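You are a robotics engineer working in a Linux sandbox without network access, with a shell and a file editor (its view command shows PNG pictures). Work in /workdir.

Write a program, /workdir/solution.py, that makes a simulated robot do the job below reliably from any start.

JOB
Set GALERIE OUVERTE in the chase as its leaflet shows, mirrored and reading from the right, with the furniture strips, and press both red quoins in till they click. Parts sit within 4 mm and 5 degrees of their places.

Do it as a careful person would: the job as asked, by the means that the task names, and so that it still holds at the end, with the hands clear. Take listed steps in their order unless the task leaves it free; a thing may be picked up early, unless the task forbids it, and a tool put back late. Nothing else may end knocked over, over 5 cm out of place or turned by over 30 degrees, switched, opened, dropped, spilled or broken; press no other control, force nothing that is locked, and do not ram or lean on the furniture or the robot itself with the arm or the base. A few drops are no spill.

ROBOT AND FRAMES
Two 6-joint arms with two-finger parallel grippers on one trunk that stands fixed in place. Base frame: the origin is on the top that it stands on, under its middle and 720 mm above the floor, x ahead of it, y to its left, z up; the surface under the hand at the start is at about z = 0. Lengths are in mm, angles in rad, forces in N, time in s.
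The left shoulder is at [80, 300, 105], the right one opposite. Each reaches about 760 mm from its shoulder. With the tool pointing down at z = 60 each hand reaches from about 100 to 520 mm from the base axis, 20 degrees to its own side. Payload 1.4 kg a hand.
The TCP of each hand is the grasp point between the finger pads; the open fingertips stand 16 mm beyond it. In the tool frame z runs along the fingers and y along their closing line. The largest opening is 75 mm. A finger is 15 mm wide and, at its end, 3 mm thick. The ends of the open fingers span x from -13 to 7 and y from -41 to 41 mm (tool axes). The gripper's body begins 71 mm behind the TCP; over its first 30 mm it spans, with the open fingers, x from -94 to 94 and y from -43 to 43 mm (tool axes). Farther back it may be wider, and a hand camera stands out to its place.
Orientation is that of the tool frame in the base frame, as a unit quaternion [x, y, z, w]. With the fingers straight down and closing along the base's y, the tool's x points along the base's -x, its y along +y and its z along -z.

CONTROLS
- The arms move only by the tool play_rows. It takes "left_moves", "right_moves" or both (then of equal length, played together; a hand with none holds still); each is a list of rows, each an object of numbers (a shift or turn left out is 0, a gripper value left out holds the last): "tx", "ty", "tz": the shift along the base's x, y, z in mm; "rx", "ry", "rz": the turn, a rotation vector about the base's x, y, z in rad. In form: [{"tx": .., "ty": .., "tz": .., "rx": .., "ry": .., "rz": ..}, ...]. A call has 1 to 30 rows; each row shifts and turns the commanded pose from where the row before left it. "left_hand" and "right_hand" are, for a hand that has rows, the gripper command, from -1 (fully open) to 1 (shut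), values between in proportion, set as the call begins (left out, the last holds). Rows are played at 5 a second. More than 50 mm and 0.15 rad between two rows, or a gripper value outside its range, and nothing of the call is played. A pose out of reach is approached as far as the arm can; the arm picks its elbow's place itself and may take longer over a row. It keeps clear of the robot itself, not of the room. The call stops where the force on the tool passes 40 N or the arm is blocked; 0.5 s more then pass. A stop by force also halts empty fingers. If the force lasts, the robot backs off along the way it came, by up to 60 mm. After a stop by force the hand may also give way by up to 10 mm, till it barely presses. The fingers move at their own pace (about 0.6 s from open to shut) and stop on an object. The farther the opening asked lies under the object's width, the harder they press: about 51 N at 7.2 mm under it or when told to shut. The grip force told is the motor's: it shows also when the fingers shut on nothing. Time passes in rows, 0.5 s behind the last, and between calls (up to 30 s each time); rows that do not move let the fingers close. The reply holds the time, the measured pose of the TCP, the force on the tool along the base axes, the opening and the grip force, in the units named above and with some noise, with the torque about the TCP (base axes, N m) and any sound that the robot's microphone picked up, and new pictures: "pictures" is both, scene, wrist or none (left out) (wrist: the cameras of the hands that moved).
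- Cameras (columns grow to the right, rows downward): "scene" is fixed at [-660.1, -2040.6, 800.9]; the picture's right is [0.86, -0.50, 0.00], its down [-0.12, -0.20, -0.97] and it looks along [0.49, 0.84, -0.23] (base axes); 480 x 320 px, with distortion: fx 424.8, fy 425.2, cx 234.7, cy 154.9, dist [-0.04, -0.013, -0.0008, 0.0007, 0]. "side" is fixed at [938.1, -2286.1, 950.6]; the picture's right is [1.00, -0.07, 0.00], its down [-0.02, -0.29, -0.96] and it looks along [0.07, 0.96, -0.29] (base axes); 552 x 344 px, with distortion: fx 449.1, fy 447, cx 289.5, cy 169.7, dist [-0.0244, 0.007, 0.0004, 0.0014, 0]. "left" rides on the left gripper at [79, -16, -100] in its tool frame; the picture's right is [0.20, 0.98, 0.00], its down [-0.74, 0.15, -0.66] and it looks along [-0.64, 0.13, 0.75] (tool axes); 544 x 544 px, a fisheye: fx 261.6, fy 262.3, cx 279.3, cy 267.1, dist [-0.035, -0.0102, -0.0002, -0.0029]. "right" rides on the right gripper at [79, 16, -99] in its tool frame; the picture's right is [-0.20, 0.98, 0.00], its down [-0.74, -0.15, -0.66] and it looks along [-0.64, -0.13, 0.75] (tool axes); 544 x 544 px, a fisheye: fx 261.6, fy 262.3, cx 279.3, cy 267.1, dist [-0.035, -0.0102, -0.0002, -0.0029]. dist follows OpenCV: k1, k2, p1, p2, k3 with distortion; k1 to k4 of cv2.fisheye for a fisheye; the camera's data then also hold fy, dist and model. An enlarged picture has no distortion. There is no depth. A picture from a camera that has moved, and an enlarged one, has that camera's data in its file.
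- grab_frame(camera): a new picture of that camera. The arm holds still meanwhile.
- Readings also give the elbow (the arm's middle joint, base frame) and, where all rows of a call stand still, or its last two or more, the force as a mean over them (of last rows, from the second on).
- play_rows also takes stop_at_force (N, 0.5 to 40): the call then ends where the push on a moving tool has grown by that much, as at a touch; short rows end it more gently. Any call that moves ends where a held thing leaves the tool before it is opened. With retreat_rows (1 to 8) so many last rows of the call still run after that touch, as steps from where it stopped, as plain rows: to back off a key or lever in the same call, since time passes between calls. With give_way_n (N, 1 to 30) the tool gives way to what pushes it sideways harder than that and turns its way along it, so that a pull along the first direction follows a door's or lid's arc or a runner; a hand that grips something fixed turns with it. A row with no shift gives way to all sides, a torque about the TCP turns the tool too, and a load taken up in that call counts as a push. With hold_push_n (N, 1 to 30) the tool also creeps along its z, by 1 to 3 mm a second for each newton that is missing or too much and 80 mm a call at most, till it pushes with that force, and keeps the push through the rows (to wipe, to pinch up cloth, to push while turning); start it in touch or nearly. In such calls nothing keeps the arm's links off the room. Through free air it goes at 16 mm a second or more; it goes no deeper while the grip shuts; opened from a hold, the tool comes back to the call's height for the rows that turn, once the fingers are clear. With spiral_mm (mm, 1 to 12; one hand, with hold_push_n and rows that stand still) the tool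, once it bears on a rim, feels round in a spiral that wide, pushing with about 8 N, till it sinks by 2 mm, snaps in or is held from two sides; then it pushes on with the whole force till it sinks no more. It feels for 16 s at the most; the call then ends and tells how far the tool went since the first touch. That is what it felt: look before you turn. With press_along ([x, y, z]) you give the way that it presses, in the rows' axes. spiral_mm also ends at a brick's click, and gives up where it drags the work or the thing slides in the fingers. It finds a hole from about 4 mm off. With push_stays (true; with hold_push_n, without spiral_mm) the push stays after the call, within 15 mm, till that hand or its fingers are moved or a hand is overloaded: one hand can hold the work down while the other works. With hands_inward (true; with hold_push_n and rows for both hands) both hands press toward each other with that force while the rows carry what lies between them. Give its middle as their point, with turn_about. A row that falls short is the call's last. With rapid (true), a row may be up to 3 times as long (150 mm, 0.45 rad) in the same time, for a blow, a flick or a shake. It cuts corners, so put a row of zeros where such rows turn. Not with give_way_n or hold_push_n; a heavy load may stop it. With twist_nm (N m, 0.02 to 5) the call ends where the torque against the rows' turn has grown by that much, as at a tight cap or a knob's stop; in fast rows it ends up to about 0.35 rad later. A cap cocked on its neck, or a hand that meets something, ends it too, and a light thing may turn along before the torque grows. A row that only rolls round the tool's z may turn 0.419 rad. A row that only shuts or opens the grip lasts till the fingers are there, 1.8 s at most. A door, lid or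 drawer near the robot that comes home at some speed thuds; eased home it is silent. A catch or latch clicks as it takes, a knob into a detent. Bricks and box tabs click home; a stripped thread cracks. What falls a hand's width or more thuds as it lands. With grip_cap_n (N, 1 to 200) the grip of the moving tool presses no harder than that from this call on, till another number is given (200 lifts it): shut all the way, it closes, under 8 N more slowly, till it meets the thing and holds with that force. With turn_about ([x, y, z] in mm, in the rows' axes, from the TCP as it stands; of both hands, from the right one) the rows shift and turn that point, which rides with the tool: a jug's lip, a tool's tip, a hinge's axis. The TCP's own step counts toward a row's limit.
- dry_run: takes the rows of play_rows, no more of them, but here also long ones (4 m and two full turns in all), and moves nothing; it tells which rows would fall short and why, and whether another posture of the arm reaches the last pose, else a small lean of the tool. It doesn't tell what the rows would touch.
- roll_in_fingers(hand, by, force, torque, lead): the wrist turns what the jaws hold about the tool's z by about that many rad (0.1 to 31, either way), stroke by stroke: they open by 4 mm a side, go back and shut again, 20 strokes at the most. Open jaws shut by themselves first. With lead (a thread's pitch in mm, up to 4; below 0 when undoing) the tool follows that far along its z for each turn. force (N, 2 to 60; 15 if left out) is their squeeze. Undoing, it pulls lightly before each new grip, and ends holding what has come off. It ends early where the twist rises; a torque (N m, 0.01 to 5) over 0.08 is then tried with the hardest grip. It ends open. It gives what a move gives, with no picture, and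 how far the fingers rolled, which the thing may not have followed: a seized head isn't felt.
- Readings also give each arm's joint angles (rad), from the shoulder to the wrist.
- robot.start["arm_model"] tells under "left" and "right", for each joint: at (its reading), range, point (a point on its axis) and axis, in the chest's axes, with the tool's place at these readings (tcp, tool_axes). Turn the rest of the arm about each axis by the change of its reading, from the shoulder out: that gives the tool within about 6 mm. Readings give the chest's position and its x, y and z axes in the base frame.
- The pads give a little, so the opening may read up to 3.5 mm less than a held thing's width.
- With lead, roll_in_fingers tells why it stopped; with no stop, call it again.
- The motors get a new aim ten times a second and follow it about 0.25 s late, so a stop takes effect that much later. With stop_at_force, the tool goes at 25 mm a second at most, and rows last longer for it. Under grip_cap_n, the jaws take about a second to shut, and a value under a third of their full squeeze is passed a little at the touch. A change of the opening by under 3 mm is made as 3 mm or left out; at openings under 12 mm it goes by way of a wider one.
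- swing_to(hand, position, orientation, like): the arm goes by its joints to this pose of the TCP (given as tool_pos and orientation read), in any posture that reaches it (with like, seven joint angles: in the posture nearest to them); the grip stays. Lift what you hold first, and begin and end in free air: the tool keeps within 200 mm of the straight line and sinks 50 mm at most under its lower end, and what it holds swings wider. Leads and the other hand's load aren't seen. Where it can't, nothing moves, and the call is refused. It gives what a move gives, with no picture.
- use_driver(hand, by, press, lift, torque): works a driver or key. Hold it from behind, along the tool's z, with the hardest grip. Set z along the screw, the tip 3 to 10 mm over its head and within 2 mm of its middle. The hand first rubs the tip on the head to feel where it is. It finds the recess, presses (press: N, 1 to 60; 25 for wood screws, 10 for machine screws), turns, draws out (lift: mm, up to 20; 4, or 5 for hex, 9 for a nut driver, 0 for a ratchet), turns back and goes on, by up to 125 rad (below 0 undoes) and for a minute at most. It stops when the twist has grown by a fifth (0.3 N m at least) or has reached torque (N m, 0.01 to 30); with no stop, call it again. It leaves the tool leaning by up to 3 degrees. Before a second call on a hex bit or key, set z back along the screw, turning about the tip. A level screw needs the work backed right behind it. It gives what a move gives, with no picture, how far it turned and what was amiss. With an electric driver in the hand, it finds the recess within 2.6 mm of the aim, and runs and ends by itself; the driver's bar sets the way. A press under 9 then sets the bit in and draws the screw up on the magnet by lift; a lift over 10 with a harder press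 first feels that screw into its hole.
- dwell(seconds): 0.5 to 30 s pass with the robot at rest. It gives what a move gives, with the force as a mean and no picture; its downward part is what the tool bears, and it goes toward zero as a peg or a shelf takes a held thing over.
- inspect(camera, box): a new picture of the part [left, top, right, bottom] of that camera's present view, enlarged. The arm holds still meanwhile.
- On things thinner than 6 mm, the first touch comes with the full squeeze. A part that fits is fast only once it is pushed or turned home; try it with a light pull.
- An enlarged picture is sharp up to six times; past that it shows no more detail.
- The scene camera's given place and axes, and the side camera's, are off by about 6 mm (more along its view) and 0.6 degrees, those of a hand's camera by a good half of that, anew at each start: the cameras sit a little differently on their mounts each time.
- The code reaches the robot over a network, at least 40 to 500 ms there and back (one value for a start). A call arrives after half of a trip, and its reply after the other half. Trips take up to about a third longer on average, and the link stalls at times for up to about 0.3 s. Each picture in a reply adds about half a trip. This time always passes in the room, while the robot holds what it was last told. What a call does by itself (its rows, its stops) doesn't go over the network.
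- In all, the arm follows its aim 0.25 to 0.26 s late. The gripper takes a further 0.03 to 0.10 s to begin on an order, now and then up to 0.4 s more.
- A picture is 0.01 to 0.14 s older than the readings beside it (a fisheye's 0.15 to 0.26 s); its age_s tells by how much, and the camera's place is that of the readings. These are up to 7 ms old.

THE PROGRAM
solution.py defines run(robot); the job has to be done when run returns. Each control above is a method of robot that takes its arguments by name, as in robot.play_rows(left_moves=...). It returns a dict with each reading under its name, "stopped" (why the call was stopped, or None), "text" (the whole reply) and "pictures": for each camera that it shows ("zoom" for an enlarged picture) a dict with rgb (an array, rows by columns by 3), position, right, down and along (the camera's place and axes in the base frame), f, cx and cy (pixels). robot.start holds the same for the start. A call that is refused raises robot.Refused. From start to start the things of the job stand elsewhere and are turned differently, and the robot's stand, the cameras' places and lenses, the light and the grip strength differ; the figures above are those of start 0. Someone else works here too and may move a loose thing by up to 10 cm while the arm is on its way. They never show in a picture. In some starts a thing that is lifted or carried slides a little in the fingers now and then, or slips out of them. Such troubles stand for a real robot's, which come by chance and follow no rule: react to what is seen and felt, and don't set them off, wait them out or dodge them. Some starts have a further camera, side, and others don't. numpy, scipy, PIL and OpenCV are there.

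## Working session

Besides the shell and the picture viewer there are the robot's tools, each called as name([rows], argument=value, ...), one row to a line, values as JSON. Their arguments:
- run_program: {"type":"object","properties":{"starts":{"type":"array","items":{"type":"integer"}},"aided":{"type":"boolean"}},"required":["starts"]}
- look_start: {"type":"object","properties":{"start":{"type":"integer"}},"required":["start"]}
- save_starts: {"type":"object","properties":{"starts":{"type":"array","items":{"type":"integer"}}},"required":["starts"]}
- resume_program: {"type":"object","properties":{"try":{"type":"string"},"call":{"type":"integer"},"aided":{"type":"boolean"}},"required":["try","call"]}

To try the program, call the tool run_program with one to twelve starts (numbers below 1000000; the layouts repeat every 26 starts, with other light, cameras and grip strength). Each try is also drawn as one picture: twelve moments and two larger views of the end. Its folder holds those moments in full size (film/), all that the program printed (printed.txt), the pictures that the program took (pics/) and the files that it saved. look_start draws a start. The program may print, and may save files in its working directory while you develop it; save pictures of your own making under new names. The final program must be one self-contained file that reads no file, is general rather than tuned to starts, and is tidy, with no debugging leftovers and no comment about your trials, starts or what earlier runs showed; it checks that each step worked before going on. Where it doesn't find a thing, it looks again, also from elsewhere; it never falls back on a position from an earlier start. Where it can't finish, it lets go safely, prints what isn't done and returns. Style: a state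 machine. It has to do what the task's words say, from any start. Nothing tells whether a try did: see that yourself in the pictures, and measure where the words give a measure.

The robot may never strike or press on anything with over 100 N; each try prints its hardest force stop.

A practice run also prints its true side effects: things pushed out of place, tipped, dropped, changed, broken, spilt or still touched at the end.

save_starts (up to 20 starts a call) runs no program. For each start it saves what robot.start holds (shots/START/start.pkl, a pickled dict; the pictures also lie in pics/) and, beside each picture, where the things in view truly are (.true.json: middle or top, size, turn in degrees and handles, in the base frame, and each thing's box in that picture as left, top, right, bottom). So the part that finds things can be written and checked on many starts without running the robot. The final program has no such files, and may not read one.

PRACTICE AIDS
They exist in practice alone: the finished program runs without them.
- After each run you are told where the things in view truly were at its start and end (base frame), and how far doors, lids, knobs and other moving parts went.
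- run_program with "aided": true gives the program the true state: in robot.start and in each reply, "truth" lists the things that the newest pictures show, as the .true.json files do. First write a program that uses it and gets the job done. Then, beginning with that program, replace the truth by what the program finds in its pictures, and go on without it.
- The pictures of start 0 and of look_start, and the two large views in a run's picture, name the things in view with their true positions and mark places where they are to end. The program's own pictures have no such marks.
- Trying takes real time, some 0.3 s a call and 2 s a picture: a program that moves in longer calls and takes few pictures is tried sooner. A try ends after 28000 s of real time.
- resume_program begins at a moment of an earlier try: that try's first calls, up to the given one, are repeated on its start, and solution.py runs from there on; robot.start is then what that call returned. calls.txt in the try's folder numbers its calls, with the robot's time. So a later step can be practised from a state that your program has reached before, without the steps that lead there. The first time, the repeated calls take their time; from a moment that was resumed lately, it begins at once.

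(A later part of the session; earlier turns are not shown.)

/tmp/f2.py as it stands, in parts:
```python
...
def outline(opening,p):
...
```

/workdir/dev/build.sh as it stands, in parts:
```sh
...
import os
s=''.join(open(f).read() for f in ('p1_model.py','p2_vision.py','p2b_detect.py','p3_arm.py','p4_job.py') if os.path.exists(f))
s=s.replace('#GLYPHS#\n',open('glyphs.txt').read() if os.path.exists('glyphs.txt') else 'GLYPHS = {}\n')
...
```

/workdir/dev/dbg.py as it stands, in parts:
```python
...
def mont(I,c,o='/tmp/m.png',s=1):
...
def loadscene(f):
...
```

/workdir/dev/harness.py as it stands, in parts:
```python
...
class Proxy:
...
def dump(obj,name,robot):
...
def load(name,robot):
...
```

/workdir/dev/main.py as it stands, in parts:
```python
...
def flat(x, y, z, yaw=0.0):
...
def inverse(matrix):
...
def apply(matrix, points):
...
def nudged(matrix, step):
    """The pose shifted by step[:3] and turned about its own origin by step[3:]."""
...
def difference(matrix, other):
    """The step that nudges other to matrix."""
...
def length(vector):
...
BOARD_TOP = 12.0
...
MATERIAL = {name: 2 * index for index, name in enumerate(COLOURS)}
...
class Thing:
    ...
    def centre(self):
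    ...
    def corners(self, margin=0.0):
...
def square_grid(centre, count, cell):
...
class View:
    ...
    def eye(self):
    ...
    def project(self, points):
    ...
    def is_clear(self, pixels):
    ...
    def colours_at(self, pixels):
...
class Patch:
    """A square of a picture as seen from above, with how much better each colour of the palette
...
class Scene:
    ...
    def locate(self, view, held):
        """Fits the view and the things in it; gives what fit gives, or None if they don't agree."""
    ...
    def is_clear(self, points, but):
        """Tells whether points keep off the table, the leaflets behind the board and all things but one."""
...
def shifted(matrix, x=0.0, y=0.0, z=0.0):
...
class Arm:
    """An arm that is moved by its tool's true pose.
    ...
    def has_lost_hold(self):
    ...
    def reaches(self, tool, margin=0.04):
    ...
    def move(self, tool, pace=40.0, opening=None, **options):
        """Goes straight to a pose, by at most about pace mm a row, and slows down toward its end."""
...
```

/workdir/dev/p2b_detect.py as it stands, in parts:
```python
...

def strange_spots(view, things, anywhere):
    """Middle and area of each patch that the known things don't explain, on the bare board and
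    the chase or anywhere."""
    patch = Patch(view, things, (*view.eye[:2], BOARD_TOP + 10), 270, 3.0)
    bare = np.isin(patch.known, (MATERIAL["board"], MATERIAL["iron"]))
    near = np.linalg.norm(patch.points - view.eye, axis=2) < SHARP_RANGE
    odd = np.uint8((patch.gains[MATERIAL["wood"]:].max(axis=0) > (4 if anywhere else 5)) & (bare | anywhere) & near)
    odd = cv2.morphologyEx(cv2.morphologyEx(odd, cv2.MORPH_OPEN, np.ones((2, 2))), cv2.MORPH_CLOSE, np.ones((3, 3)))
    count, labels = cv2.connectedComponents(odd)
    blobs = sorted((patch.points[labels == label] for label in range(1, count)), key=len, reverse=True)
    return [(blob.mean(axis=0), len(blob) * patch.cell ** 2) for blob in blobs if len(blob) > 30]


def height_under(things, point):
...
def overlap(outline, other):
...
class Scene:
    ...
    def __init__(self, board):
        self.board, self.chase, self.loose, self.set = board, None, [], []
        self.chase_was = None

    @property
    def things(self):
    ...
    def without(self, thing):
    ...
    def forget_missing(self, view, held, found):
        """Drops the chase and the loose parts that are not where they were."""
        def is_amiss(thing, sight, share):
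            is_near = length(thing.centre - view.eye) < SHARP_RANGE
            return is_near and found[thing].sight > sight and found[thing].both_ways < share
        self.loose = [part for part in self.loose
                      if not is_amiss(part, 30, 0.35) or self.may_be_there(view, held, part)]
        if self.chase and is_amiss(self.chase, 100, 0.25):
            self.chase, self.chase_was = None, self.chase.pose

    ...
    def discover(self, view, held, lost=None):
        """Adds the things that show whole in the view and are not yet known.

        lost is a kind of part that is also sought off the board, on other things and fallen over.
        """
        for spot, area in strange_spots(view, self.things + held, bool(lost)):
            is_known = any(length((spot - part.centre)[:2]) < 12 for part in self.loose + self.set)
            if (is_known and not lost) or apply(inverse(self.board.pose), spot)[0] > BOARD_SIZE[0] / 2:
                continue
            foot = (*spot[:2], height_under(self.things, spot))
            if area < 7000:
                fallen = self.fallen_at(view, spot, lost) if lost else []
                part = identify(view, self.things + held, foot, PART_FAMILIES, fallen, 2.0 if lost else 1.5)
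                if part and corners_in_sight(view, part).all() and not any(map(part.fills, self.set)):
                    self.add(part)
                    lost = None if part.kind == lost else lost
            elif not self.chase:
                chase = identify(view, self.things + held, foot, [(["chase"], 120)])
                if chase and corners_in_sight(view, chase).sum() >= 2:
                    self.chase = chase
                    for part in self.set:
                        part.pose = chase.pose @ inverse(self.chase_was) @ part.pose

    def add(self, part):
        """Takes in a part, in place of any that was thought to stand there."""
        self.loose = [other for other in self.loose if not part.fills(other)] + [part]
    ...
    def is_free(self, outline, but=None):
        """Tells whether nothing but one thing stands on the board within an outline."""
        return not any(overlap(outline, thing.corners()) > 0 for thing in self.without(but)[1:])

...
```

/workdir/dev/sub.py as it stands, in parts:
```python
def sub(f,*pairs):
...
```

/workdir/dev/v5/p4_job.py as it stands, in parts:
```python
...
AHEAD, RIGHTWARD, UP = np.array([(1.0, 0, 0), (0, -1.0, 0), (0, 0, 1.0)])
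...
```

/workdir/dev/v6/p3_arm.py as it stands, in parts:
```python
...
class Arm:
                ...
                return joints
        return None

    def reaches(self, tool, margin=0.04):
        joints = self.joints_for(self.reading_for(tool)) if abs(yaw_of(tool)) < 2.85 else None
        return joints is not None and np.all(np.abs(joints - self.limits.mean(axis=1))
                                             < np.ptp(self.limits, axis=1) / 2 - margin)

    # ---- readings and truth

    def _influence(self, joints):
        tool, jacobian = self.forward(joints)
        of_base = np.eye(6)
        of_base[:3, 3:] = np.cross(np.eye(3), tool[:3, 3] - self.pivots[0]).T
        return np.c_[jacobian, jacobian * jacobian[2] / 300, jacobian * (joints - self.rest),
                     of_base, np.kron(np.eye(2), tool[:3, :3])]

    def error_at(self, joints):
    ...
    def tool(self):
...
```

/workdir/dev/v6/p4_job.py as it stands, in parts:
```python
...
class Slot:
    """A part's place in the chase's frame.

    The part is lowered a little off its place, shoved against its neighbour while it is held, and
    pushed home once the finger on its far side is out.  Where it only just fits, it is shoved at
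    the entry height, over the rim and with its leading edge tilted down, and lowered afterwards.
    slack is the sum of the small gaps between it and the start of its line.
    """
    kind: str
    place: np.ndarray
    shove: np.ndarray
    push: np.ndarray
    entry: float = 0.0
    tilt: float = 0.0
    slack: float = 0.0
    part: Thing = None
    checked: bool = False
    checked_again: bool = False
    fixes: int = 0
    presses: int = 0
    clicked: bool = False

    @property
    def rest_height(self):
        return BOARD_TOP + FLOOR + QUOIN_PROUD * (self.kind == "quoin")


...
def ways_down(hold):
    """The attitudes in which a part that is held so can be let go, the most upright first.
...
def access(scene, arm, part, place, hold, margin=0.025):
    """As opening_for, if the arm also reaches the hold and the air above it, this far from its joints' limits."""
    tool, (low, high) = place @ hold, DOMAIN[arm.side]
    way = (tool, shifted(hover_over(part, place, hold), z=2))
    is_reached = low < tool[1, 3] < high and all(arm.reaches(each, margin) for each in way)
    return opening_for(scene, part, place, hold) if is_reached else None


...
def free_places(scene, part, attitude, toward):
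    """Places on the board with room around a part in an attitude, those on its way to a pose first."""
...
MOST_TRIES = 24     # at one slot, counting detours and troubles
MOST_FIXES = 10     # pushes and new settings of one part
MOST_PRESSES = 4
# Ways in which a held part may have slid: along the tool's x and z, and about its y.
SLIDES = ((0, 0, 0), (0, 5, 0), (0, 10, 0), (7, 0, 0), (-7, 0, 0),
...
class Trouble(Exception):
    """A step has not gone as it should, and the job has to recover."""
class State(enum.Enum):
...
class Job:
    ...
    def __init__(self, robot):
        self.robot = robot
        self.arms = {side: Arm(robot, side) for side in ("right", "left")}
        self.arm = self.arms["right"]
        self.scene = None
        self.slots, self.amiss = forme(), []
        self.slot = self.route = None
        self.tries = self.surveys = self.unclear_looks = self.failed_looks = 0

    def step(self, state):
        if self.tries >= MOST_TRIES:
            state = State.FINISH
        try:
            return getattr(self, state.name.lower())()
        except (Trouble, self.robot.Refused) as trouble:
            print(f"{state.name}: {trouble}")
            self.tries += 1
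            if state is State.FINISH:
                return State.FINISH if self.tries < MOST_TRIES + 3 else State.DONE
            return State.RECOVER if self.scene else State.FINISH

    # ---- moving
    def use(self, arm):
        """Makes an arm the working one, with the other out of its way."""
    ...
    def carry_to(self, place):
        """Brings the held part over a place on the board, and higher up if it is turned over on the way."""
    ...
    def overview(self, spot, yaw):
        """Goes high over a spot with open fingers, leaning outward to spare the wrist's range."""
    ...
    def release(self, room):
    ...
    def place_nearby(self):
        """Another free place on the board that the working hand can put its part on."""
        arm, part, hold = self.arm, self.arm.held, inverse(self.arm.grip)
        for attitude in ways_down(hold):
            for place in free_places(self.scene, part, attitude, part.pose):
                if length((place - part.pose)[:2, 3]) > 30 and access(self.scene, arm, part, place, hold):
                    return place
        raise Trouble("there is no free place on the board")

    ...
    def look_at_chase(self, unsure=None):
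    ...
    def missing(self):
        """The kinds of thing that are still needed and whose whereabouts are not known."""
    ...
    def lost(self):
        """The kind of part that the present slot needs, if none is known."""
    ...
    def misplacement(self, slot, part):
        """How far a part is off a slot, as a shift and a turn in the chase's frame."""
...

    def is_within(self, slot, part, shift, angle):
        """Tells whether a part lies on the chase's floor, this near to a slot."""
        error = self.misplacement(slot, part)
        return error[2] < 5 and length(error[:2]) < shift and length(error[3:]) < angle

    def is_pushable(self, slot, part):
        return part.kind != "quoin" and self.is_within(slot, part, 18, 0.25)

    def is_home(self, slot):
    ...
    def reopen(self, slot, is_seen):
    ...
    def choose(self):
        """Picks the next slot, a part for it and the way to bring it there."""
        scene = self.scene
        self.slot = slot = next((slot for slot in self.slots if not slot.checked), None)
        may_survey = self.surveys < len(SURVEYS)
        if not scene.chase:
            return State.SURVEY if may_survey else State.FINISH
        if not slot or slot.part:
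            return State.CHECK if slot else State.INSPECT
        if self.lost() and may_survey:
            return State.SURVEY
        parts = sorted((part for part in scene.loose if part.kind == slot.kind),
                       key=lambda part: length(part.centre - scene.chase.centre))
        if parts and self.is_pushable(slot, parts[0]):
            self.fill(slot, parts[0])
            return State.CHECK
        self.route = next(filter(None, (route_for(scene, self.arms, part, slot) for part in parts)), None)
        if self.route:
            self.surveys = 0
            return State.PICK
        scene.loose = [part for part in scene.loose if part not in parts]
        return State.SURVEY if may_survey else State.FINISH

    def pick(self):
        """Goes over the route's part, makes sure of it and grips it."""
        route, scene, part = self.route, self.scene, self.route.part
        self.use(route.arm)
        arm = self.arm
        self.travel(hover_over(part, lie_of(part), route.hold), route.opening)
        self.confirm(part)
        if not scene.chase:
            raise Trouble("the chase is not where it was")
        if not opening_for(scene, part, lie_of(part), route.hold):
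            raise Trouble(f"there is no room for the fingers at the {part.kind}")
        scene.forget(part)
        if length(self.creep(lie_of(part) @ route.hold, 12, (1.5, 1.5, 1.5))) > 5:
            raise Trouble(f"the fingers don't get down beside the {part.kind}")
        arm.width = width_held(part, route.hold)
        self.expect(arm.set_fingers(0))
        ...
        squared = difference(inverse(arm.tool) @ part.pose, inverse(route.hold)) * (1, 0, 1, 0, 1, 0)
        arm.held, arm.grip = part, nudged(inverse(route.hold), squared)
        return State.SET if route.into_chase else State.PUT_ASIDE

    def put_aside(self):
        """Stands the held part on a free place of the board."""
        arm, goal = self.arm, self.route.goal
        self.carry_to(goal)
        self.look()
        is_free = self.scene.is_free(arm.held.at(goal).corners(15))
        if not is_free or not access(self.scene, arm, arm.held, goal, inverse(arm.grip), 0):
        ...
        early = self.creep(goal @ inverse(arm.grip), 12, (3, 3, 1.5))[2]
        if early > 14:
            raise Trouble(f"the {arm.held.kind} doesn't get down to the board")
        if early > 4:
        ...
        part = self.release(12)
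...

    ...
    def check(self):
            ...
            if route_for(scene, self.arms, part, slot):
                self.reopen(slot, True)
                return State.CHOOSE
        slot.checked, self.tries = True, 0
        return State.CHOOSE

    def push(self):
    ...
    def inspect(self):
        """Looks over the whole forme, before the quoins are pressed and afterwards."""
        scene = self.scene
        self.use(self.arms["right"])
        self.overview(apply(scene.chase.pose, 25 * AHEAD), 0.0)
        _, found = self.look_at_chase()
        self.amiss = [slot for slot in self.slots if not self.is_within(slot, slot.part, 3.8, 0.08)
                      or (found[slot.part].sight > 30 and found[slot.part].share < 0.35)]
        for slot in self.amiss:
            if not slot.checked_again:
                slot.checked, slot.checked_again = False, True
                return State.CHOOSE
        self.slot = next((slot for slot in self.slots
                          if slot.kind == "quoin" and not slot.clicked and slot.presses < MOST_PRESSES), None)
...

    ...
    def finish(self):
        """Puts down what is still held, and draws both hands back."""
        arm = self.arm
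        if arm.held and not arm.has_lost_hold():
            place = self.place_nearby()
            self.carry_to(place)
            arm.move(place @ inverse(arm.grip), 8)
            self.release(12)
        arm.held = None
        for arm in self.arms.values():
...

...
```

```bash
cd /workdir/runs; sed -n 705,790p 028_start201/log.txt | cut -c1-180; grep -h "heard" 028_*/log.txt | wc -l;  grep -c "passed its limit" 02[4-8]_*/log.txt | grep -v ":0"
```

```text
== PICK c619 t996 ('quoin', 18)
    travel c620(1) r err [ 3.2  0.5  4.4 -0.3 -0.8 -0.2] aim-rd [-2.9 -0.5 -4. ] F [-5.   1.4 -1.8] w 72.1
  look c621 n 216 1.00 innov [-0.1 -0.5 -1.3  0.   0.  -0.1] 0.1s low: []
     unsure quoin [119.83   1.     1.  ] [-0.1  0.7 -0.  -0.  -0.  -0.1]
    creep  c623(2) r err [-1.4 -0.2 -0.9 -0.  -0.1 -0.1] aim-rd [ 1.6  0.3 -4.3] F [-0.9  1.3  1.4] w 72.1
== SET c624 t1006 ('quoin', 18)
    travel c626(2) r err [ 0.1 -0.8  2.7 -0.   0.3 -0.1] aim-rd [-0.1  0.8 -2.3] F [-1.  -1.4 -0.4] w 49.3
  look c627 n 1218 0.88 innov [ 0.7 -0.1 -0.3 -0.1 -0.1 -0.2] 0.7s low: []
     held quoin [91.    0.77  0.76] [-0.3 -0.2  0.6  0.1  0.  -0.1]
    creep  c628(1) r err [ 0.1 -0.6  1.5  0.1 -0.5 -0.2] aim-rd [-0.2  0.6 -1.6] F [-2.7 -1.2 -1.4] w 49.3
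    creep  c630(2) r err [-0.1 -0.6 -0.7 -0.4  0.2  0.2] aim-rd [ 0.7  2.3 -2.7] F [-2.1 -1.4 -1.1] w 49.3
    creep  c631(1) r err [-3.2 -1.6 -0.1 -0.4  0.3  0.2] aim-rd [3.2 1.7 0.2] F [-2.2 -1.3 -0.6] w 49.3
    creep  c633(2) r err [-1.5 -1.3  0.6 -0.2 -0.  -0.2] aim-rd [ 2.3  2.9 -2.1] F [1.4 0.8 0.1] w 49.3
  look c634 n 1136 0.84 innov [-0.3  0.1  0.3 -0.   0.2  0. ] 0.6s low: ['O 45 0.59']
     held quoin [66.    0.89  0.89] [-1.9  0.   2.1 -0.1 -1.2  0.1]
== CHECK c641 t1029 ('quoin', 18)
  look c642 n 1245 0.89 innov [ 0.2  0.4 -0.5  0.1 -0.2  0.2] 0.5s low: []
     unsure quoin [89.9   0.98  0.9 ] [-1.  -0.2  0.   0.  -0.  -1.2]
   off slot [-1.4  1.2  2.2  0.   0.  -1.3]
== CHOOSE c642 t1029 
== INSPECT c642 t1029 
    travel c644(2) r err [ 1.2  1.3 -0.6 -0.3  0.2 -0. ] aim-rd [-1.  -1.2  0.5] F [ 1.   1.4 -0.5] w 74.9
  look c645 n 1870 0.90 innov [-1.2 -0.2  0.1 -0.   0.1 -0.1] 0.6s low: []
   INSPECT [] worst [2.9 2.3 2.2 0.  0.  0.9]
== PRESS c645 t1033 ('quoin', 17)
    travel c646(1) r err [-1.2 -0.   1.3 -0.   0.5 -0.6] aim-rd [ 1.1  0.1 -1. ] F [1.1 1.3 1. ] w 0.0
  look c647 n 919 0.89 innov [-0.4 -0.7 -0.1  0.  -0.   0. ] 1.8s low: []
    creep  c649(2) r err [-0.8 -1.2  0.1 -0.3 -0.  -0. ] aim-rd [ 1.5  0.3 -3.7] F [ 0.9 -0.3  0.9] w 0.0
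   !! call 655 heard: snap [-1.9, 2.3, 26.2]
    travel c658(2) r err [ 0.5 -0.4  0.4  0.1 -0.4 -0.1] aim-rd [-0.4  0.4 -0.4] F [-1.9 -0.2 -0.9] w 0.0
== INSPECT c658 t1055 ('quoin', 17)
    travel c659(1) r err [-2.4 -0.4  3.   0.1  0.2  0.3] aim-rd [ 2.1  0.4 -2.6] F [-2.1 -1.2 -0.1] w 74.9
  look c660 n 1847 0.91 innov [-0.8  0.3 -0.  -0.  -0.1  0. ] 0.6s low: []
   INSPECT [] worst [1.1 2.4 2.2 0.  0.  1. ]
== PRESS c660 t1059 ('quoin', 18)
    travel c661(1) r err [-0.9 -1.7  2.2  0.1  0.3 -0.5] aim-rd [ 0.7  1.6 -1.9] F [1.5 0.6 0.5] w 0.0
  look c662 n 1613 0.93 innov [-0.  -0.7  0.   0.   0.   0.1] 2.0s low: []
    creep  c663(1) r err [-0.2 -1.3  2.7  0.4  0.1 -0.3] aim-rd [ 0.1  1.4 -2.8] F [-1.2 -0.8  0.9] w 0.0
   !! call 676 play_rows STOPPED stopped in row 4 (right hand): the force on the tool passed its limit at 40 N (the readings are from after the stop); the commanded pose is now the
    travel c679(2) r err [ 1.   0.7 -0.6  0.   0.1  0.1] aim-rd [-0.5 -0.4  0.3] F [-0.5 -0.2 -1.2] w 0.0
PRESS: the quoin has not clicked
== RECOVER c679 t1090 ('quoin', 18)
    travel c680(1) r err [-4.2  0.9  3.   0.2  0.3  0.1] aim-rd [ 2.8 -0.6 -2. ] F [1.5 0.9 0.5] w 74.5
  look c681 n 1879 0.88 innov [-1.9  0.7  0.2 -0.1 -0.1  0.1] 0.6s low: []
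== CHOOSE c681 t1093 
   route right quoin [225. -85.] toolyaw -1 open 56 lean -0.00 tilt 0.0>0.0 chase 0.0s
== PICK c681 t1093 ('quoin', 18)
    travel c682(1) r err [-1.2  1.   4.5  0.  -0.5  0.4] aim-rd [ 0.9 -0.8 -3.5] F [-0.1  0.2  1.2] w 55.6
  look c683 n 1274 0.88 innov [-0.3  0.4 -0.4 -0.1 -0.1  0.2] 0.5s low: []
     unsure quoin [86.08  1.    1.  ] [ 0.4 -1.   0.  -0.  -0.   0.3]
    creep  c685(2) r err [-1.3 -0.3  0.5  0.3  0.1 -0.2] aim-rd [ 2.1  0.7 -3.6] F [-0.8  0.2  1.2] w 55.6
== SET c686 t1101 ('quoin', 18)
    travel c688(2) r err [ 0.   2.2 -0.6  0.5 -0.3  0. ] aim-rd [ 0.  -1.9  0.5] F [ 2.3  0.3 -1.2] w 49.0
  look c689 n 1188 0.90 innov [ 1.6 -0.2 -0.4  0.   0.  -0.2] 0.6s low: []
     held quoin [93.    0.75  0.75] [ 0.1 -0.2  0.4  0.1  0.1 -0.2]
    creep  c690(1) r err [ 0.2  0.1  0.3  0.2 -0.7 -0.4] aim-rd [-0.3 -0.2 -0.4] F [-1.3 -1.5 -2. ] w 49.0
    creep  c692(2) r err [ 0.4 -0.4 -0.2  0.2 -0.4 -0.2] aim-rd [-0.6  1.3 -2.1] F [-0.9  1.   0.1] w 49.0
    creep  c693(1) r err [-2.7 -1.3  0.3 -0.3  0.1 -0. ] aim-rd [ 2.7  1.3 -0.3] F [-3.3 -0.4 -2.2] w 49.0
    creep  c694(1) r err [-1.3 -1.3  0.6 -0.4  0.3 -0.2] aim-rd [ 1.3  1.3 -0.5] F [1.6 2.6 0.2] w 49.0
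  look c695 n 1129 0.87 innov [-0.3 -0.1  0.4  0.   0.3 -0. ] 0.5s low: []
     held quoin [66.    0.77  0.77] [ 0.2 -0.1 -0.1 -0.   0.2 -0. ]
== CHECK c699 t1118 ('quoin', 18)
  look c700 n 1291 0.89 innov [ 0.3  0.1 -0.2  0.  -0.1 -0. ] 0.4s low: []
     unsure quoin [87.45  0.99  0.95] [-0.3  0.2  0.  -0.  -0.   0.4]
   off slot [-2.   0.   2.2  0.  -0.   0.6]
== CHOOSE c700 t1118 
== INSPECT c700 t1118 
    travel c702(2) r err [-2.9 -2.3  0.4 -0.2 -0.3 -0.3] aim-rd [ 2.5  2.1 -0.4] F [-1.2 -1.  -1.3] w 74.9
  look c703 n 1839 0.89 innov [-0.8 -0.1  0.2 -0.1 -0.1  0.2] 0.6s low: []
   INSPECT [] worst [1.3 1.6 2.2 0.  0.  0.5]
== PRESS c703 t1121 ('quoin', 18)
    travel c704(1) r err [ 0.2  0.1  2.3  0.2  0.2 -0.5] aim-rd [-0.2 -0.  -2. ] F [0.  1.3 0.8] w 0.0
  look c705 n 1585 0.93 innov [-0.2 -0.7 -0.1 -0.1  0.1 -0. ] 1.9s low: []
    creep  c707(2) r err [ 0.2 -0.9 -2.  -0.1  0.2  0.2] aim-rd [-0.   0.6 -1.6] F [-0.6 -1.6 -0.4] w 0.0
   !! call 713 heard: snap [-1.1, 1.4, 18.4]
    travel c716(2) r err [ 1.4 -0.6 -0.8 -0.3 -0.1  0.2] aim-rd [-1.2  0.6  0.7] F [ 1.5 -0.5 -4.2] w 0.0
== INSPECT c716 t1144 ('quoin', 18)
    travel c717(1) r err [-0.2  0.8  0.6  0.3  0.   0.2] aim-rd [ 0.1 -0.7 -0.6] F [0.8 1.7 0.1] w 74.9
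  look c718 n 1906 0.92 innov [-0.8  0.  -0.  -0.   0.1  0.2] 0.7s low: []
   INSPECT [] worst [1.  1.5 0.  0.  0.  0.6]
== FINISH c718 t1147 
    travel c719(1) r err [ 1.7  2.3  0.3  0.2  0.1 -0.4] aim-rd [-1.5 -2.1 -0.2] F [1.4 0.2 0.2] w 74.9
    travel c720(1) l err [-0.   1.3 -0.7 -0.   0.7 -0.1] aim-rd [ 0.  -1.2  0.7] F [ 0.3  0.1 -1.2] w 74.5
RESULT all done t 1152
22
028_start201/log.txt:1
```

View /workdir/runs/028_start201/v046.jpg

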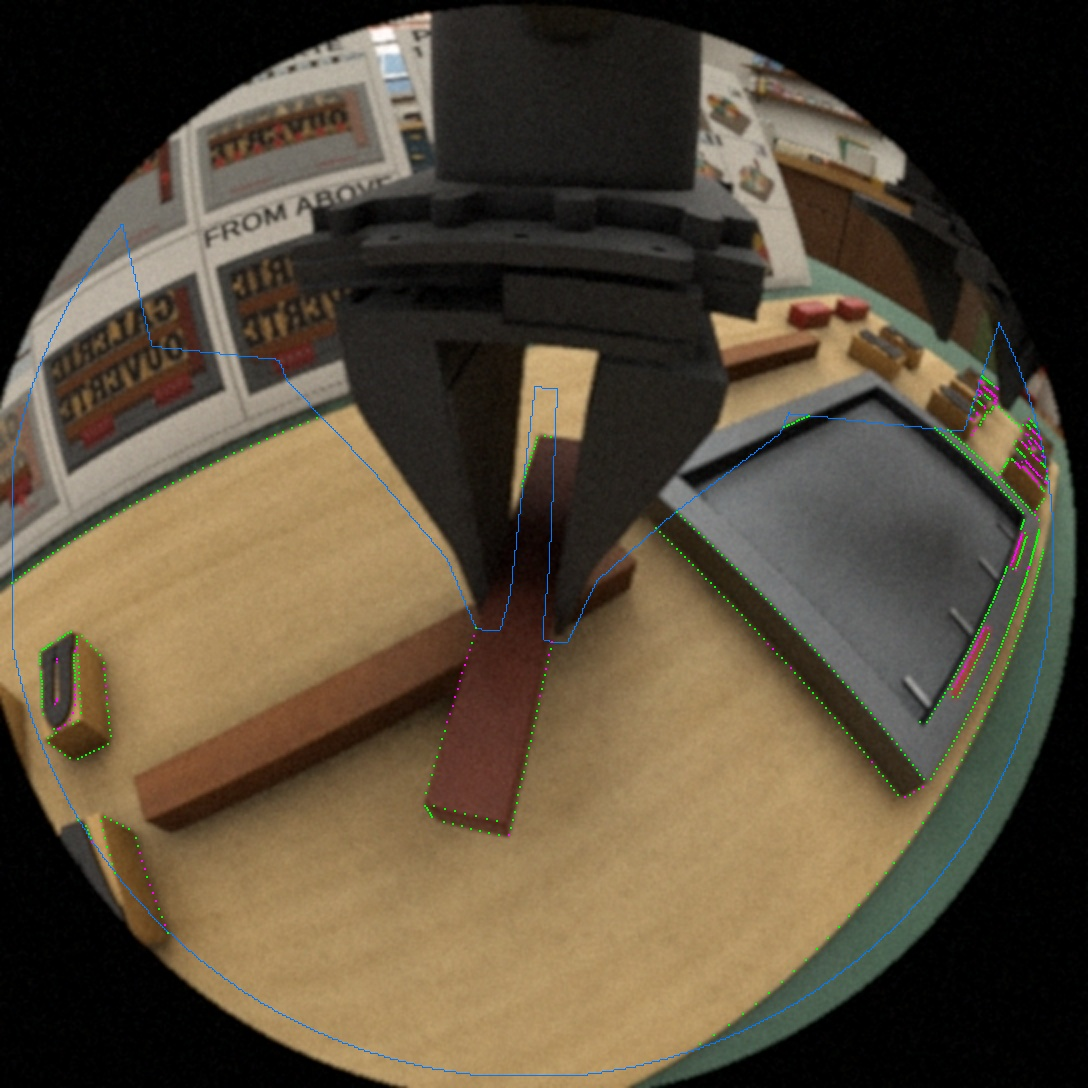

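```bash
cd /workdir
cat > solution.py <<'EOF'
import sys,pickle
sys.path.insert(0,'/workdir/dev')
import numpy as np
import main as M
def run(robot):
    out=[]
    arm=M.Arm(robot,'right')
    for yaw in (-135,-90,-45,0,45,90,135):
        for z in (35,80):
            for x in (170,195,220,245):
                for y in (-400,-330,-260,-190,-120,-50,20,90):
                    t=M.flat(x,y,z,np.radians(yaw))@M.DOWN
                    a=M.flat(330,-300,z,np.radians(yaw))@M.DOWN
                    rows=[dict(zip(M.ROW_KEYS,M.difference(b,c).tolist())) for b,c in ((a,arm.read),(t,a))]
                    try: txt=robot.dry_run(right_moves=rows)['text']
                    except robot.Refused as e: txt='REF '+str(e)
                    out.append((yaw,z,x,y,txt,bool(arm.reaches(t,0.025))))
    pickle.dump(out,open('dry.pkl','wb'))
    print(out[0]); print(out[200])
EOF
cat dev/sub.py
```

```text
def sub(f,*pairs):
    s=open(f).read()
    for a,b in pairs:
        assert s.count(a)==1,(f,a,s.count(a))
        s=s.replace(a,b)
    open(f,'w').write(s)
```

run_program(starts=[0])

```text
start 0: the program ran to its end; ended at 48 s after 448 calls; force stops 0; side effects: none; picture: runs/029_start0/film.png
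truly, at the start (base frame, mm): iron chase middle [288.0, -114.0, 20.0], turned -90.0 degrees; letter g block middle [229.0, -344.0, 24.0], turned -93.0 degrees; letter a block middle [307.0, 251.0, 24.0], turned -90.0 degrees; letter l block middle [309.0, -344.0, 24.0], turned -87.0 degrees; letter e block middle [389.0, -344.0, 24.0], turned -91.0 degrees; letter r block middle [227.0, 251.0, 24.0], turned -88.0 degrees; letter i block middle [229.0, -404.0, 24.0], turned -92.0 degrees; letter e block middle [387.0, 316.0, 24.0], turned -89.0 degrees; long furniture strip middle [423.0, 96.0, 20.0], turned -90.0 degrees; letter o block middle [308.0, -284.0, 24.0], turned -92.0 degrees; letter u block middle [387.0, 251.0, 24.0], turned -89.0 degrees; letter v block middle [227.0, 316.0, 24.0], turned -93.0 degrees; letter e block middle [307.0, 316.0, 24.0], turned -90.0 degrees; letter r block middle [388.0, -284.0, 24.0], turned -87.0 degrees; letter t block middle [228.0, -284.0, 24.0], turned -91.0 degrees; letter e block middle [309.0, -404.0, 24.0], turned -88.0 degrees
truly, at the end (base frame, mm): iron chase middle [288.0, -114.0, 20.0], turned -90.0 degrees; letter g block middle [229.0, -344.0, 24.0], turned -93.0 degrees; letter a block middle [307.0, 251.0, 24.0], turned -90.0 degrees; letter l block middle [309.0, -344.0, 24.0], turned -87.0 degrees; letter e block middle [389.0, -344.0, 24.0], turned -91.0 degrees; letter r block middle [227.0, 251.0, 24.0], turned -88.0 degrees; letter i block middle [229.0, -404.0, 24.0], turned -92.0 degrees; letter e block middle [387.0, 316.0, 24.0], turned -89.0 degrees; long furniture strip middle [423.0, 96.0, 20.0], turned -90.0 degrees; letter o block middle [308.0, -284.0, 24.0], turned -92.0 degrees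; letter u block middle [387.0, 251.0, 24.0], turned -89.0 degrees; letter v block middle [227.0, 316.0, 24.0], turned -93.0 degrees; letter e block middle [307.0, 316.0, 24.0], turned -90.0 degrees; letter r block middle [388.0, -284.0, 24.0], turned -87.0 degrees; letter t block middle [228.0, -284.0, 24.0], turned -91.0 degrees; letter e block middle [309.0, -404.0, 24.0], turned -88.0 degrees
(-135, 35, 170, -400, 'right hand would fall short: row 1, 2 (row 1: joint 6 at its end (1 is at the shoulder); short by 7.0 mm and 0.157 rad; another posture of the arm reaches the last pose)', True)
(0, 35, 195, -400, 'every row is in reach', True)
```

```bash
cd /workdir/dev; python3 - <<'EOF'
import pickle,glob
o=pickle.load(open(glob.glob('../runs/029_start0/**/dry.pkl',recursive=True)[0],'rb'))
d={(a,z,x,y):('B' if 'body' in t else '.' if 'every row' in t else 'j',r) for a,z,x,y,t,r in o}
for z in (35,80):
  print('z',z,'   '.join('%8d'%a for a in (-135,-90,-45,0,45,90,135)))
  for x in (245,220,195,170):
    print(x,' ','   '.join(''.join(d[a,z,x,y][0] if d[a,z,x,y][1] else d[a,z,x,y][0].replace('.','_').replace('j','x').replace('B','b') for y in (90,20,-50,-120,-190,-260,-330,-400)) for a in (-135,-90,-45,0,45,90,135)))
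EOF
```

```text
z 35     -135        -90        -45          0         45         90        135
245   xxxxxxjj   xxxx....   ........   ........   ........   ........   jjjjjjxx
220   xxxxxxjj   xxxx....   ........   ......B.   ........   ........   jjjjjjxx
195   xxxxxxjj   xxxx....   ........   ......B.   .....B..   ........   jjjjjjxx
170   xxxxxxjj   xxxxbBB.   .....B.B   ......B.   ....BBB.   .....BBb   jjjjjjxx
z 80     -135        -90        -45          0         45         90        135
245   xxxxxxjj   xxxx....   ........   ........   _.......   _.......   jjjjjjxx
220   xxxxxxjj   xxxx....   ........   ........   ........   ........   jjjjjjxx
195   xxxxxxjj   xxxx....   ........   ........   ........   ........   jjjjjjxx
170   xxxxxxjj   xxxxxBB.   ........   ......B.   .....B..   ......Bb   jjjjjjxx
```

```bash
cd /workdir/dev; python3 - <<'EOF'
from sub import sub
sub('p3_arm.py',
('''    # ---- readings and truth
''','''    def clears_shoulder(self, tool):
        """Tells whether the hand's body and camera keep off the arm's own foot."""
        foot = apply(inverse(tool), (*self.pivots[0, :2], tool[2, 3] + 80))
        return length(np.maximum(np.abs(foot[:2]) - (100, 45), 0)) > 48

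    # ---- readings and truth
'''))
sub('p2b_detect.py',
('''    """Middle and area of each patch that the known things don't explain, on the bare board and
    the chase or anywhere."""''','''    """The points and the area of each patch that the known things don't explain, on the bare board
    and the chase or anywhere."""'''),
("[(blob.mean(axis=0), len(blob) * patch.cell ** 2)","[(blob, len(blob) * patch.cell ** 2)"),
('''        self.chase_was = None

''','''        self.chase_was, self.unexplained = None, []

'''),
('''        if self.chase and is_amiss(self.chase, 100, 0.25):''','''        if self.chase and is_amiss(self.chase, 200, 0.25):'''),
('''        for spot, area in strange_spots(view, self.things + held, bool(lost)):
            is_known''','''        for points, area in strange_spots(view, self.things + held, bool(lost)):
            spot = points.mean(axis=0)
            is_known'''),
('''                        part.pose = chase.pose @ inverse(self.chase_was) @ part.pose

''','''                        part.pose = chase.pose @ inverse(self.chase_was) @ part.pose
        self.unexplained = [points for points, _ in strange_spots(view, self.things + held, False)]

'''),
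('''        """Tells whether nothing but one thing stands on the board within an outline."""
        return not any(overlap(outline, thing.corners()) > 0 for thing in self.without(but)[1:])''',
'''        """Tells whether the board is bare within an outline, but for one thing."""
        taken = [thing.corners() for thing in self.without(but)[1:]] + self.unexplained
        return not any(overlap(outline, other) > 0 for other in taken)'''))
EOF
./build.sh; cat > t_blob.py <<'EOF'
from harness import *
from dbg import *
import glob,re,sys
for run in sys.argv[1:]:
    T=open(f'../runs/{run}/log.txt').read()
    for m in re.finditer(r'== PUT_ASIDE c\d+[^\n]*\n(?:    [^\n]*\n|   !![^\n]*\n)*  look c(\d+)',T):
        n=int(m[1])
        v,sc,held=loadscene(f'../runs/{run}/l%03d.pkl'%n)[:3]
        print(run,n,sc,held); sys.exit()
EOF
cat dbg.py | head -80
```

```text
import sys, pickle; sys.path.insert(0,'/workdir/dev')
import main as M
from main import *
np.set_printoptions(precision=2,suppress=True,linewidth=200)
def campose(p):
    R=np.array([p['right'],p['down'],p['along']],float).T
    U,_,V=np.linalg.svd(R); return pose(p['position'],U@V)
def toolpose(r,h): return pose(r[h+'_tool_pos'],Rotation.from_quat(r[h+'_orientation']).as_matrix())
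def mkview(e):
    p=list(e['r']['pictures'].values())[0]; C=campose(p); h=e['hand']; Tl=toolpose(e['last'],h)
    m=inverse(Tl)@C; mi=inverse(m); mi[:3,3]={'right':(-1.52,-4.8,129.5),'left':(-3.5,-4.95,124.7)}[h]; v=View(p,C,inverse(mi),e['last'][h+'_grip_width']); v.mount=inverse(mi); v.read=C.copy(); v.tool=Tl; v.q=np.array(e['last'][h+'_joint angles']); v.hand=h
    return v
def draw(v,things,s=2,wanted=None,mask=True):
    im=cv2.resize(v.picture['rgb'],None,fx=s,fy=s,interpolation=cv2.INTER_CUBIC).copy()
    if mask:
        cs,_=cv2.findContours(cv2.resize(v.clear,None,fx=s,fy=s,interpolation=cv2.INTER_NEAREST),cv2.RETR_LIST,cv2.CHAIN_APPROX_NONE)
        cv2.drawContours(im,cs,-1,(0,120,255),1)
    o,_,P,px,n,ch,w=expected_edges(v,things,wanted or things)
    if len(o):
        pl,me=find_edges(v,px,n,ch,2)
        ok=((np.abs(pl)<1)&(me>0.15)).any(1)
        for u,k in zip(px,ok):
            c=np.round((u+0.5)*s-0.5).astype(int); im[c[1]:c[1]+2,c[0]:c[0]+2]=(0,255,0) if k else (255,0,255)
    return im[::-1,::-1]
def mont(I,c,o='/tmp/m.png',s=1):
    I=[cv2.resize(i,None,fx=s,fy=s,interpolation=cv2.INTER_AREA) for i in I]; I+=[I[0]*0]*(-len(I)%c)
    cv2.imwrite(o,np.vstack([np.hstack(I[i:i+c]) for i in range(0,len(I),c)])[...,::-1])
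def rect(v,z,x0,x1,y0,y1,s):
    xs=np.arange(x1,x0,-1/s); ys=np.arange(y1,y0,-1/s); X,Y=np.meshgrid(xs,ys,indexing='ij')
    uv=v.project(np.c_[X.ravel(),Y.ravel(),np.full(X.size,z)]).astype(np.float32).reshape(*X.shape,2)
    return cv2.remap(v.picture['rgb'],uv[...,0],uv[...,1],cv2.INTER_CUBIC)
D=np.radians
START0=[('G',229,-344,-3),('A',307,251,0),('L',309,-344,3),('E',389,-344,-1),('R',227,251,2),('I',229,-404,-2),('E',387,316,1),('O',308,-284,-2),('U',387,251,1),('V',227,316,-3),('E',307,316,0),('R',388,-284,3),('T',228,-284,-1),('E',309,-404,2),('long strip',423,96,0),('long strip',423,-134,0),('short strip',473,216,0),('chase',288,-114,0),('quoin',459,-284,0),('quoin',459,-374,0)]
def world0(): return [Thing(k,flat(x,y,12,D(a))) for k,x,y,a in START0]+[Thing('board',flat(347.3,-43.3,0))]
FIX=np.zeros(6); CAM=np.array([8,8,8,.06,.06,.06])
def loadlook(f):
    d=pickle.load(open(f,'rb')); v=View(d['pic'],d['pose'],d['mount'],d['opening'])
    W=[Thing(k,p) for k,p,_ in d['things']]; sp={t:s for t,(_,_,s) in zip(W,d['things']) if s is not None}; sp[v]=np.array([3,3,3,.02,.02,.02]); v.d=d
    return v,W,sp
DEG=np.array([1,1,1,57.3,57.3,57.3])
def loadscene(f):
    v,W,sp=loadlook(f); d=v.d
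    if not W: return None
    sc=Scene(W[0]); ch=[t for t in W if t.kind=='chase']
    if ch: sc.chase=ch[0]; i=W.index(sc.chase); sc.loose=W[1:i]; sc.set=W[i+1:]
    else: sc.loose=W[1:]
    return v,sc,([Thing(*d['held'])] if d['held'] else [])
```

```bash
cd /workdir/dev; cat > t_blob.py <<'EOF'
from harness import *
from dbg import *
import glob,re,sys,os
tot=bad=0
for d in sorted(glob.glob('../runs/028_*')+glob.glob('../runs/024_*')):
    T=open(d+'/log.txt').read()
    for m in re.finditer(r'== PUT_ASIDE c\d+[^\n]*\n(?:    [^\n]*\n|   !![^\n]*\n)*  look c(\d+)',T):
        n=int(m[1])
        v,sc,held=loadscene(d+'/l%03d.pkl'%n)
        sc.locate(v,held)
        b=[p for p,_ in strange_spots(v,sc.things+held,False)]
        tot+=1
        ov=[(p.mean(0)[:2].round(),len(p),round(overlap(held[0].corners(15),p))) for p in b]
        if any(o[2]>0 for o in ov): bad+=1; print(d[-12:],n,held[0].kind,held[0].centre[:2].round(),ov)
print(tot,bad)
EOF
python3 t_blob.py
```

```text
028_start201 55 short strip [295.  79.] [(array([334., 137.]), 347, 5)]
199 1
```

```bash
cd /workdir/dev; python3 - <<'EOF'
from harness import *
from dbg import *
I=[]
for n in (46,55):
    v,sc,held=loadscene('../runs/028_start201/l%03d.pkl'%n)
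    sc.locate(v,held)
    patch = Patch(v, sc.things+held, (*v.eye[:2], BOARD_TOP + 10), 270, 3.0)
    g=patch.gains[MATERIAL["wood"]:].max(axis=0)
    bare = np.isin(patch.known, (MATERIAL["board"], MATERIAL["iron"]))
    px=v.project(patch.points.reshape(-1,3)).reshape(*g.shape,2)
    im=np.clip(v.colours_at(px),0,255).astype(np.uint8)
    o=im.copy(); o[(g>5)&bare]=(0,255,0); o[~v.is_clear(px)]//=3
    c=((held[0].corners(15)[:,:2]-patch.points[0,0,:2])/3)[:,::-1]
    cv2.polylines(o,[cv2.convexHull(np.int32(c))],True,(255,0,0))
    I+=[im[::-1,::-1],o[::-1,::-1]]
    print([(p.mean(0).round(),len(p)) for p,_ in strange_spots(v,sc.things+held,False)], held[0].centre)
mont([cv2.resize(np.ascontiguousarray(i),None,fx=2.5,fy=2.5,interpolation=0) for i in I],2)
EOF
```

```text
[(array([336., 130.,  22.]), 353)] [321.67  52.29  53.8 ]
[(array([334., 137.,  22.]), 347)] [295.47  78.88  55.39]
```

View /tmp/m.png

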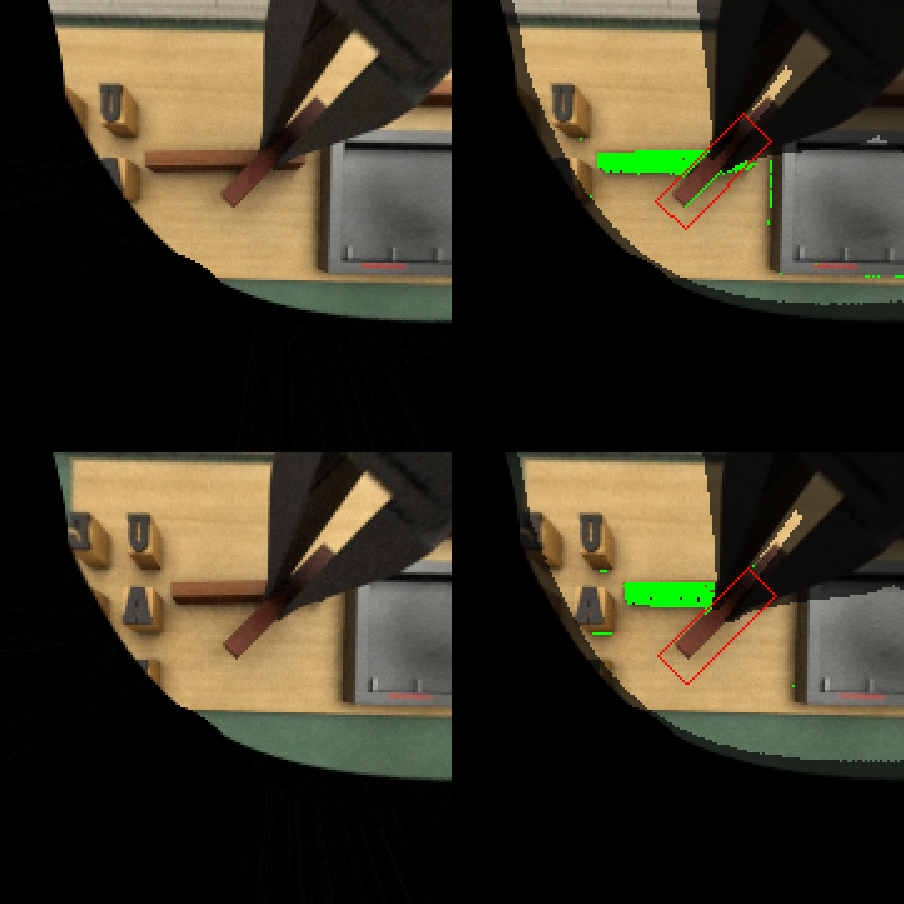

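```bash
cd /workdir/dev; python3 - <<'EOF'
from sub import sub
sub('p2b_detect.py',
('''        self.unexplained = [points for points, _ in strange_spots(view, self.things + held, False)]
''','''        hidden_rim = square_grid(0, 1, 20.0).reshape(-1, 1, 3)
        self.unexplained = [np.vstack(points + hidden_rim) for points, _ in strange_spots(view, self.things + held)]
'''),
("def strange_spots(view, things, anywhere):","def strange_spots(view, things, anywhere=False):"))
sub('p4_job.py',
("    checked_again: bool = False\n","    rechecks: int = 0\n"),
("    is_reached = low < tool[1, 3] < high and all(arm.reaches(each, margin) for each in way)\n",
 "    is_reached = low < tool[1, 3] < high and arm.clears_shoulder(tool) and all(arm.reaches(at, margin) for at in way)\n"),
("MOST_PRESSES = 4\n","MOST_RECHECKS = 3\nMOST_PRESSES = 4\n"),
('''        self.slot = self.route = None
        self.tries = self.surveys = self.unclear_looks = self.failed_looks = 0
''','''        self.slot = self.route = None
        self.bad_places, self.doubts_forme = [], False
        self.tries = self.surveys = self.unclear_looks = self.failed_looks = 0
'''),
('''            self.tries += 1
            if state is State.FINISH:
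                return State.FINISH if self.tries < MOST_TRIES + 3 else State.DONE
''','''            self.tries += 1
            self.doubts_forme |= state is State.SET
            if state is State.FINISH:
                return State.FINISH if self.tries < MOST_TRIES + 6 else State.DONE
'''),
('''        """Another free place on the board that the working hand can put its part on."""
        arm, part, hold = self.arm, self.arm.held, inverse(self.arm.grip)
        for attitude in ways_down(hold):
            for place in free_places(self.scene, part, attitude, part.pose):
                if length((place - part.pose)[:2, 3]) > 30 and access(self.scene, arm, part, place, hold):
                    return place
''','''        """A free place on the board, not yet tried, that the working hand can put its part on."""
        arm, part, hold = self.arm, self.arm.held, inverse(self.arm.grip)
        for attitude in ways_down(hold):
            for place in free_places(self.scene, part, attitude, part.pose):
                is_new = all(length((place - other)[:2, 3]) > 40 for other in self.bad_places)
                if is_new and access(self.scene, arm, part, place, hold):
                    return place
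'''),
('''    def is_within(self, slot, part, shift, angle):
        """Tells whether a part lies on the chase's floor, this near to a slot."""
        error = self.misplacement(slot, part)
        return error[2] < 5 and length(error[:2]) < shift and length(error[3:]) < angle

    def is_pushable(self, slot, part):
        return part.kind != "quoin" and self.is_within(slot, part, 18, 0.25)
''','''    def is_within(self, slot, part, shift, angle, lean=0.1):
        """Tells whether a part lies on the chase's floor, this near to a slot."""
        error = self.misplacement(slot, part)
        return error[2] < 5 and length(error[:2]) < shift and abs(error[5]) < angle and length(error[3:5]) < lean

    def is_pushable(self, slot, part):
        """Tells whether a push can bring a part home.  A strip may lean on the ridges of the quoins' seats."""
        return part.kind != "quoin" and self.is_within(slot, part, 18, 0.25, 0.6 if "strip" in part.kind else 0.25)
'''),
('''        if not slot or slot.part:
            return State.CHECK if slot else State.INSPECT
        if self.lost() and may_survey:
            return State.SURVEY
''','''        if not slot or self.doubts_forme:
            return State.INSPECT
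        if slot.part:
            return State.CHECK
        if (self.lost() and may_survey) or (self.missing() and not self.surveys):
            return State.SURVEY
'''),
('''        arm.held, arm.grip = part, nudged(inverse(route.hold), squared)
''','''        arm.held, arm.grip, self.bad_places = part, nudged(inverse(route.hold), squared), []
'''),
('''        arm, goal = self.arm, self.route.goal
        self.carry_to(goal)
''','''        arm, goal = self.arm, self.route.goal
        self.bad_places.append(goal)
        self.carry_to(goal)
'''),
("        if early > 14:\n","        if early > 11:\n"),
('''                self.reopen(slot, True)
                return State.CHOOSE
        slot.checked, self.tries = True, 0
''','''                self.reopen(slot, True)
                return State.CHOOSE
            raise Trouble(f"the {part.kind} is off its place, with no room for the fingers")
        slot.checked, self.tries = True, 0
'''),
('''        """Looks over the whole forme, before the quoins are pressed and afterwards."""
        scene = self.scene
        self.use(self.arms["right"])
        self.overview(apply(scene.chase.pose, 25 * AHEAD), 0.0)
        _, found = self.look_at_chase()
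        self.amiss = [slot for slot in self.slots if not self.is_within(slot, slot.part, 3.8, 0.08)
                      or (found[slot.part].sight > 30 and found[slot.part].share < 0.35)]
        for slot in self.amiss:
            if not slot.checked_again:
                slot.checked, slot.checked_again = False, True
                return State.CHOOSE
''','''        """Looks over the whole forme: after trouble in it, before the quoins are pressed and afterwards."""
        self.use(self.arms["right"])
        self.overview(apply(self.scene.chase.pose, 25 * AHEAD), 0.0)
        _, found = self.look_at_chase()
        self.doubts_forme = False
        self.amiss = [slot for slot in self.slots if slot.part and (
            not self.is_within(slot, slot.part, 3.8, 0.08)
            or (found[slot.part].sight > 30 and found[slot.part].share < 0.35))]
        for slot in self.amiss:
            if slot.rechecks < MOST_RECHECKS:
                slot.checked, slot.rechecks = False, slot.rechecks + 1
        if not all(slot.checked for slot in self.slots):
            return State.CHOOSE
'''),
('''        """Puts down what is still held, and draws both hands back."""
        arm = self.arm
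        if arm.held and not arm.has_lost_hold():
            place = self.place_nearby()
            self.carry_to(place)
            arm.move(place @ inverse(arm.grip), 8)
            self.release(12)
''','''        """Puts down what is still held, on a free place or else where the hand is, and draws both hands back."""
        arm = self.arm
        if arm.held and not arm.has_lost_hold():
            if self.tries < MOST_TRIES + 3:
                self.bad_places.append(self.place_nearby())
                self.carry_to(self.bad_places[-1])
            foot = arm.held.foot
            arm.move(shifted(arm.tool, z=height_under(self.scene.things, foot) - foot[2]), 8)
            self.release(12)
'''))
sub('t_blob.py',("b=[p for p,_ in strange_spots(v,sc.things+held,False)]","sc.discover(v,held); b=sc.unexplained"))
EOF
sed -i 's/bad_places/tried_places/g' p4_job.py; ./build.sh; time python3 t_blob.py; cat t_plan.py | head -30
```

```text
/024_start14 530 long strip [307.  27.] [(array([298., -18.]), 432, 7)]
028_start201 46 short strip [322.  52.] [(array([336., 130.]), 3177, 1663)]
028_start201 55 short strip [295.  79.] [(array([334., 137.]), 3123, 1023)]
199 3
from dbg import *
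import time,json
class Rb: pass
rng=np.random.default_rng(0)
for s in map(int,sys.argv[1:]):
    r=Rb(); r.start=pickle.load(open('/workdir/shots/%d/start.pkl'%s,'rb')); job=Job(r)
    import glob
    tr={}
    for f in glob.glob('/workdir/shots/%d/pics/*.true.json'%s):
        j=json.load(open(f))
        for t in (j if isinstance(j,list) else j['things']):
            if 'chase' in t['name']: tr=t
    c=tr['centre']; F=flat(c[0],c[1],0,D(tr['yaw']+90))@inverse(flat(288,-114,0))
    W=world0()
    for t in W: t.pose=F@t.pose
    sc=job.scene=Scene(W[-1]); sc.chase=[t for t in W if t.kind=='chase'][0]; sc.loose=[t for t in W[:-1] if t is not sc.chase]
    out=[]; t0=time.time()
    while True:
        st=job.choose()
        if st is not State.PICK: break
        R=job.route
        if R.into_chase: R.part.pose=sc.chase.pose@R.goal; sc.loose.remove(R.part); sc.set.append(R.part); job.slot.part=R.part; job.slot.checked=True; out.append(R.part.kind[:5])
        else:
            lean=np.degrees(np.arccos(-R.hold[2,2])); out.append('[%s%s%s %d,%d,%d]'%(R.arm.side[0],' lean' if lean>5 else '',' off' if abs(R.hold[1,3])>20 else '',*R.goal[:2,3],np.degrees(yaw_of(R.goal)))); R.part.pose=R.goal
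    print(s,c,st.name,'%.1fs'%(time.time()-t0),' '.join(out))
real	1m3.859s
user	1m51.776s
sys	0m0.520s
```

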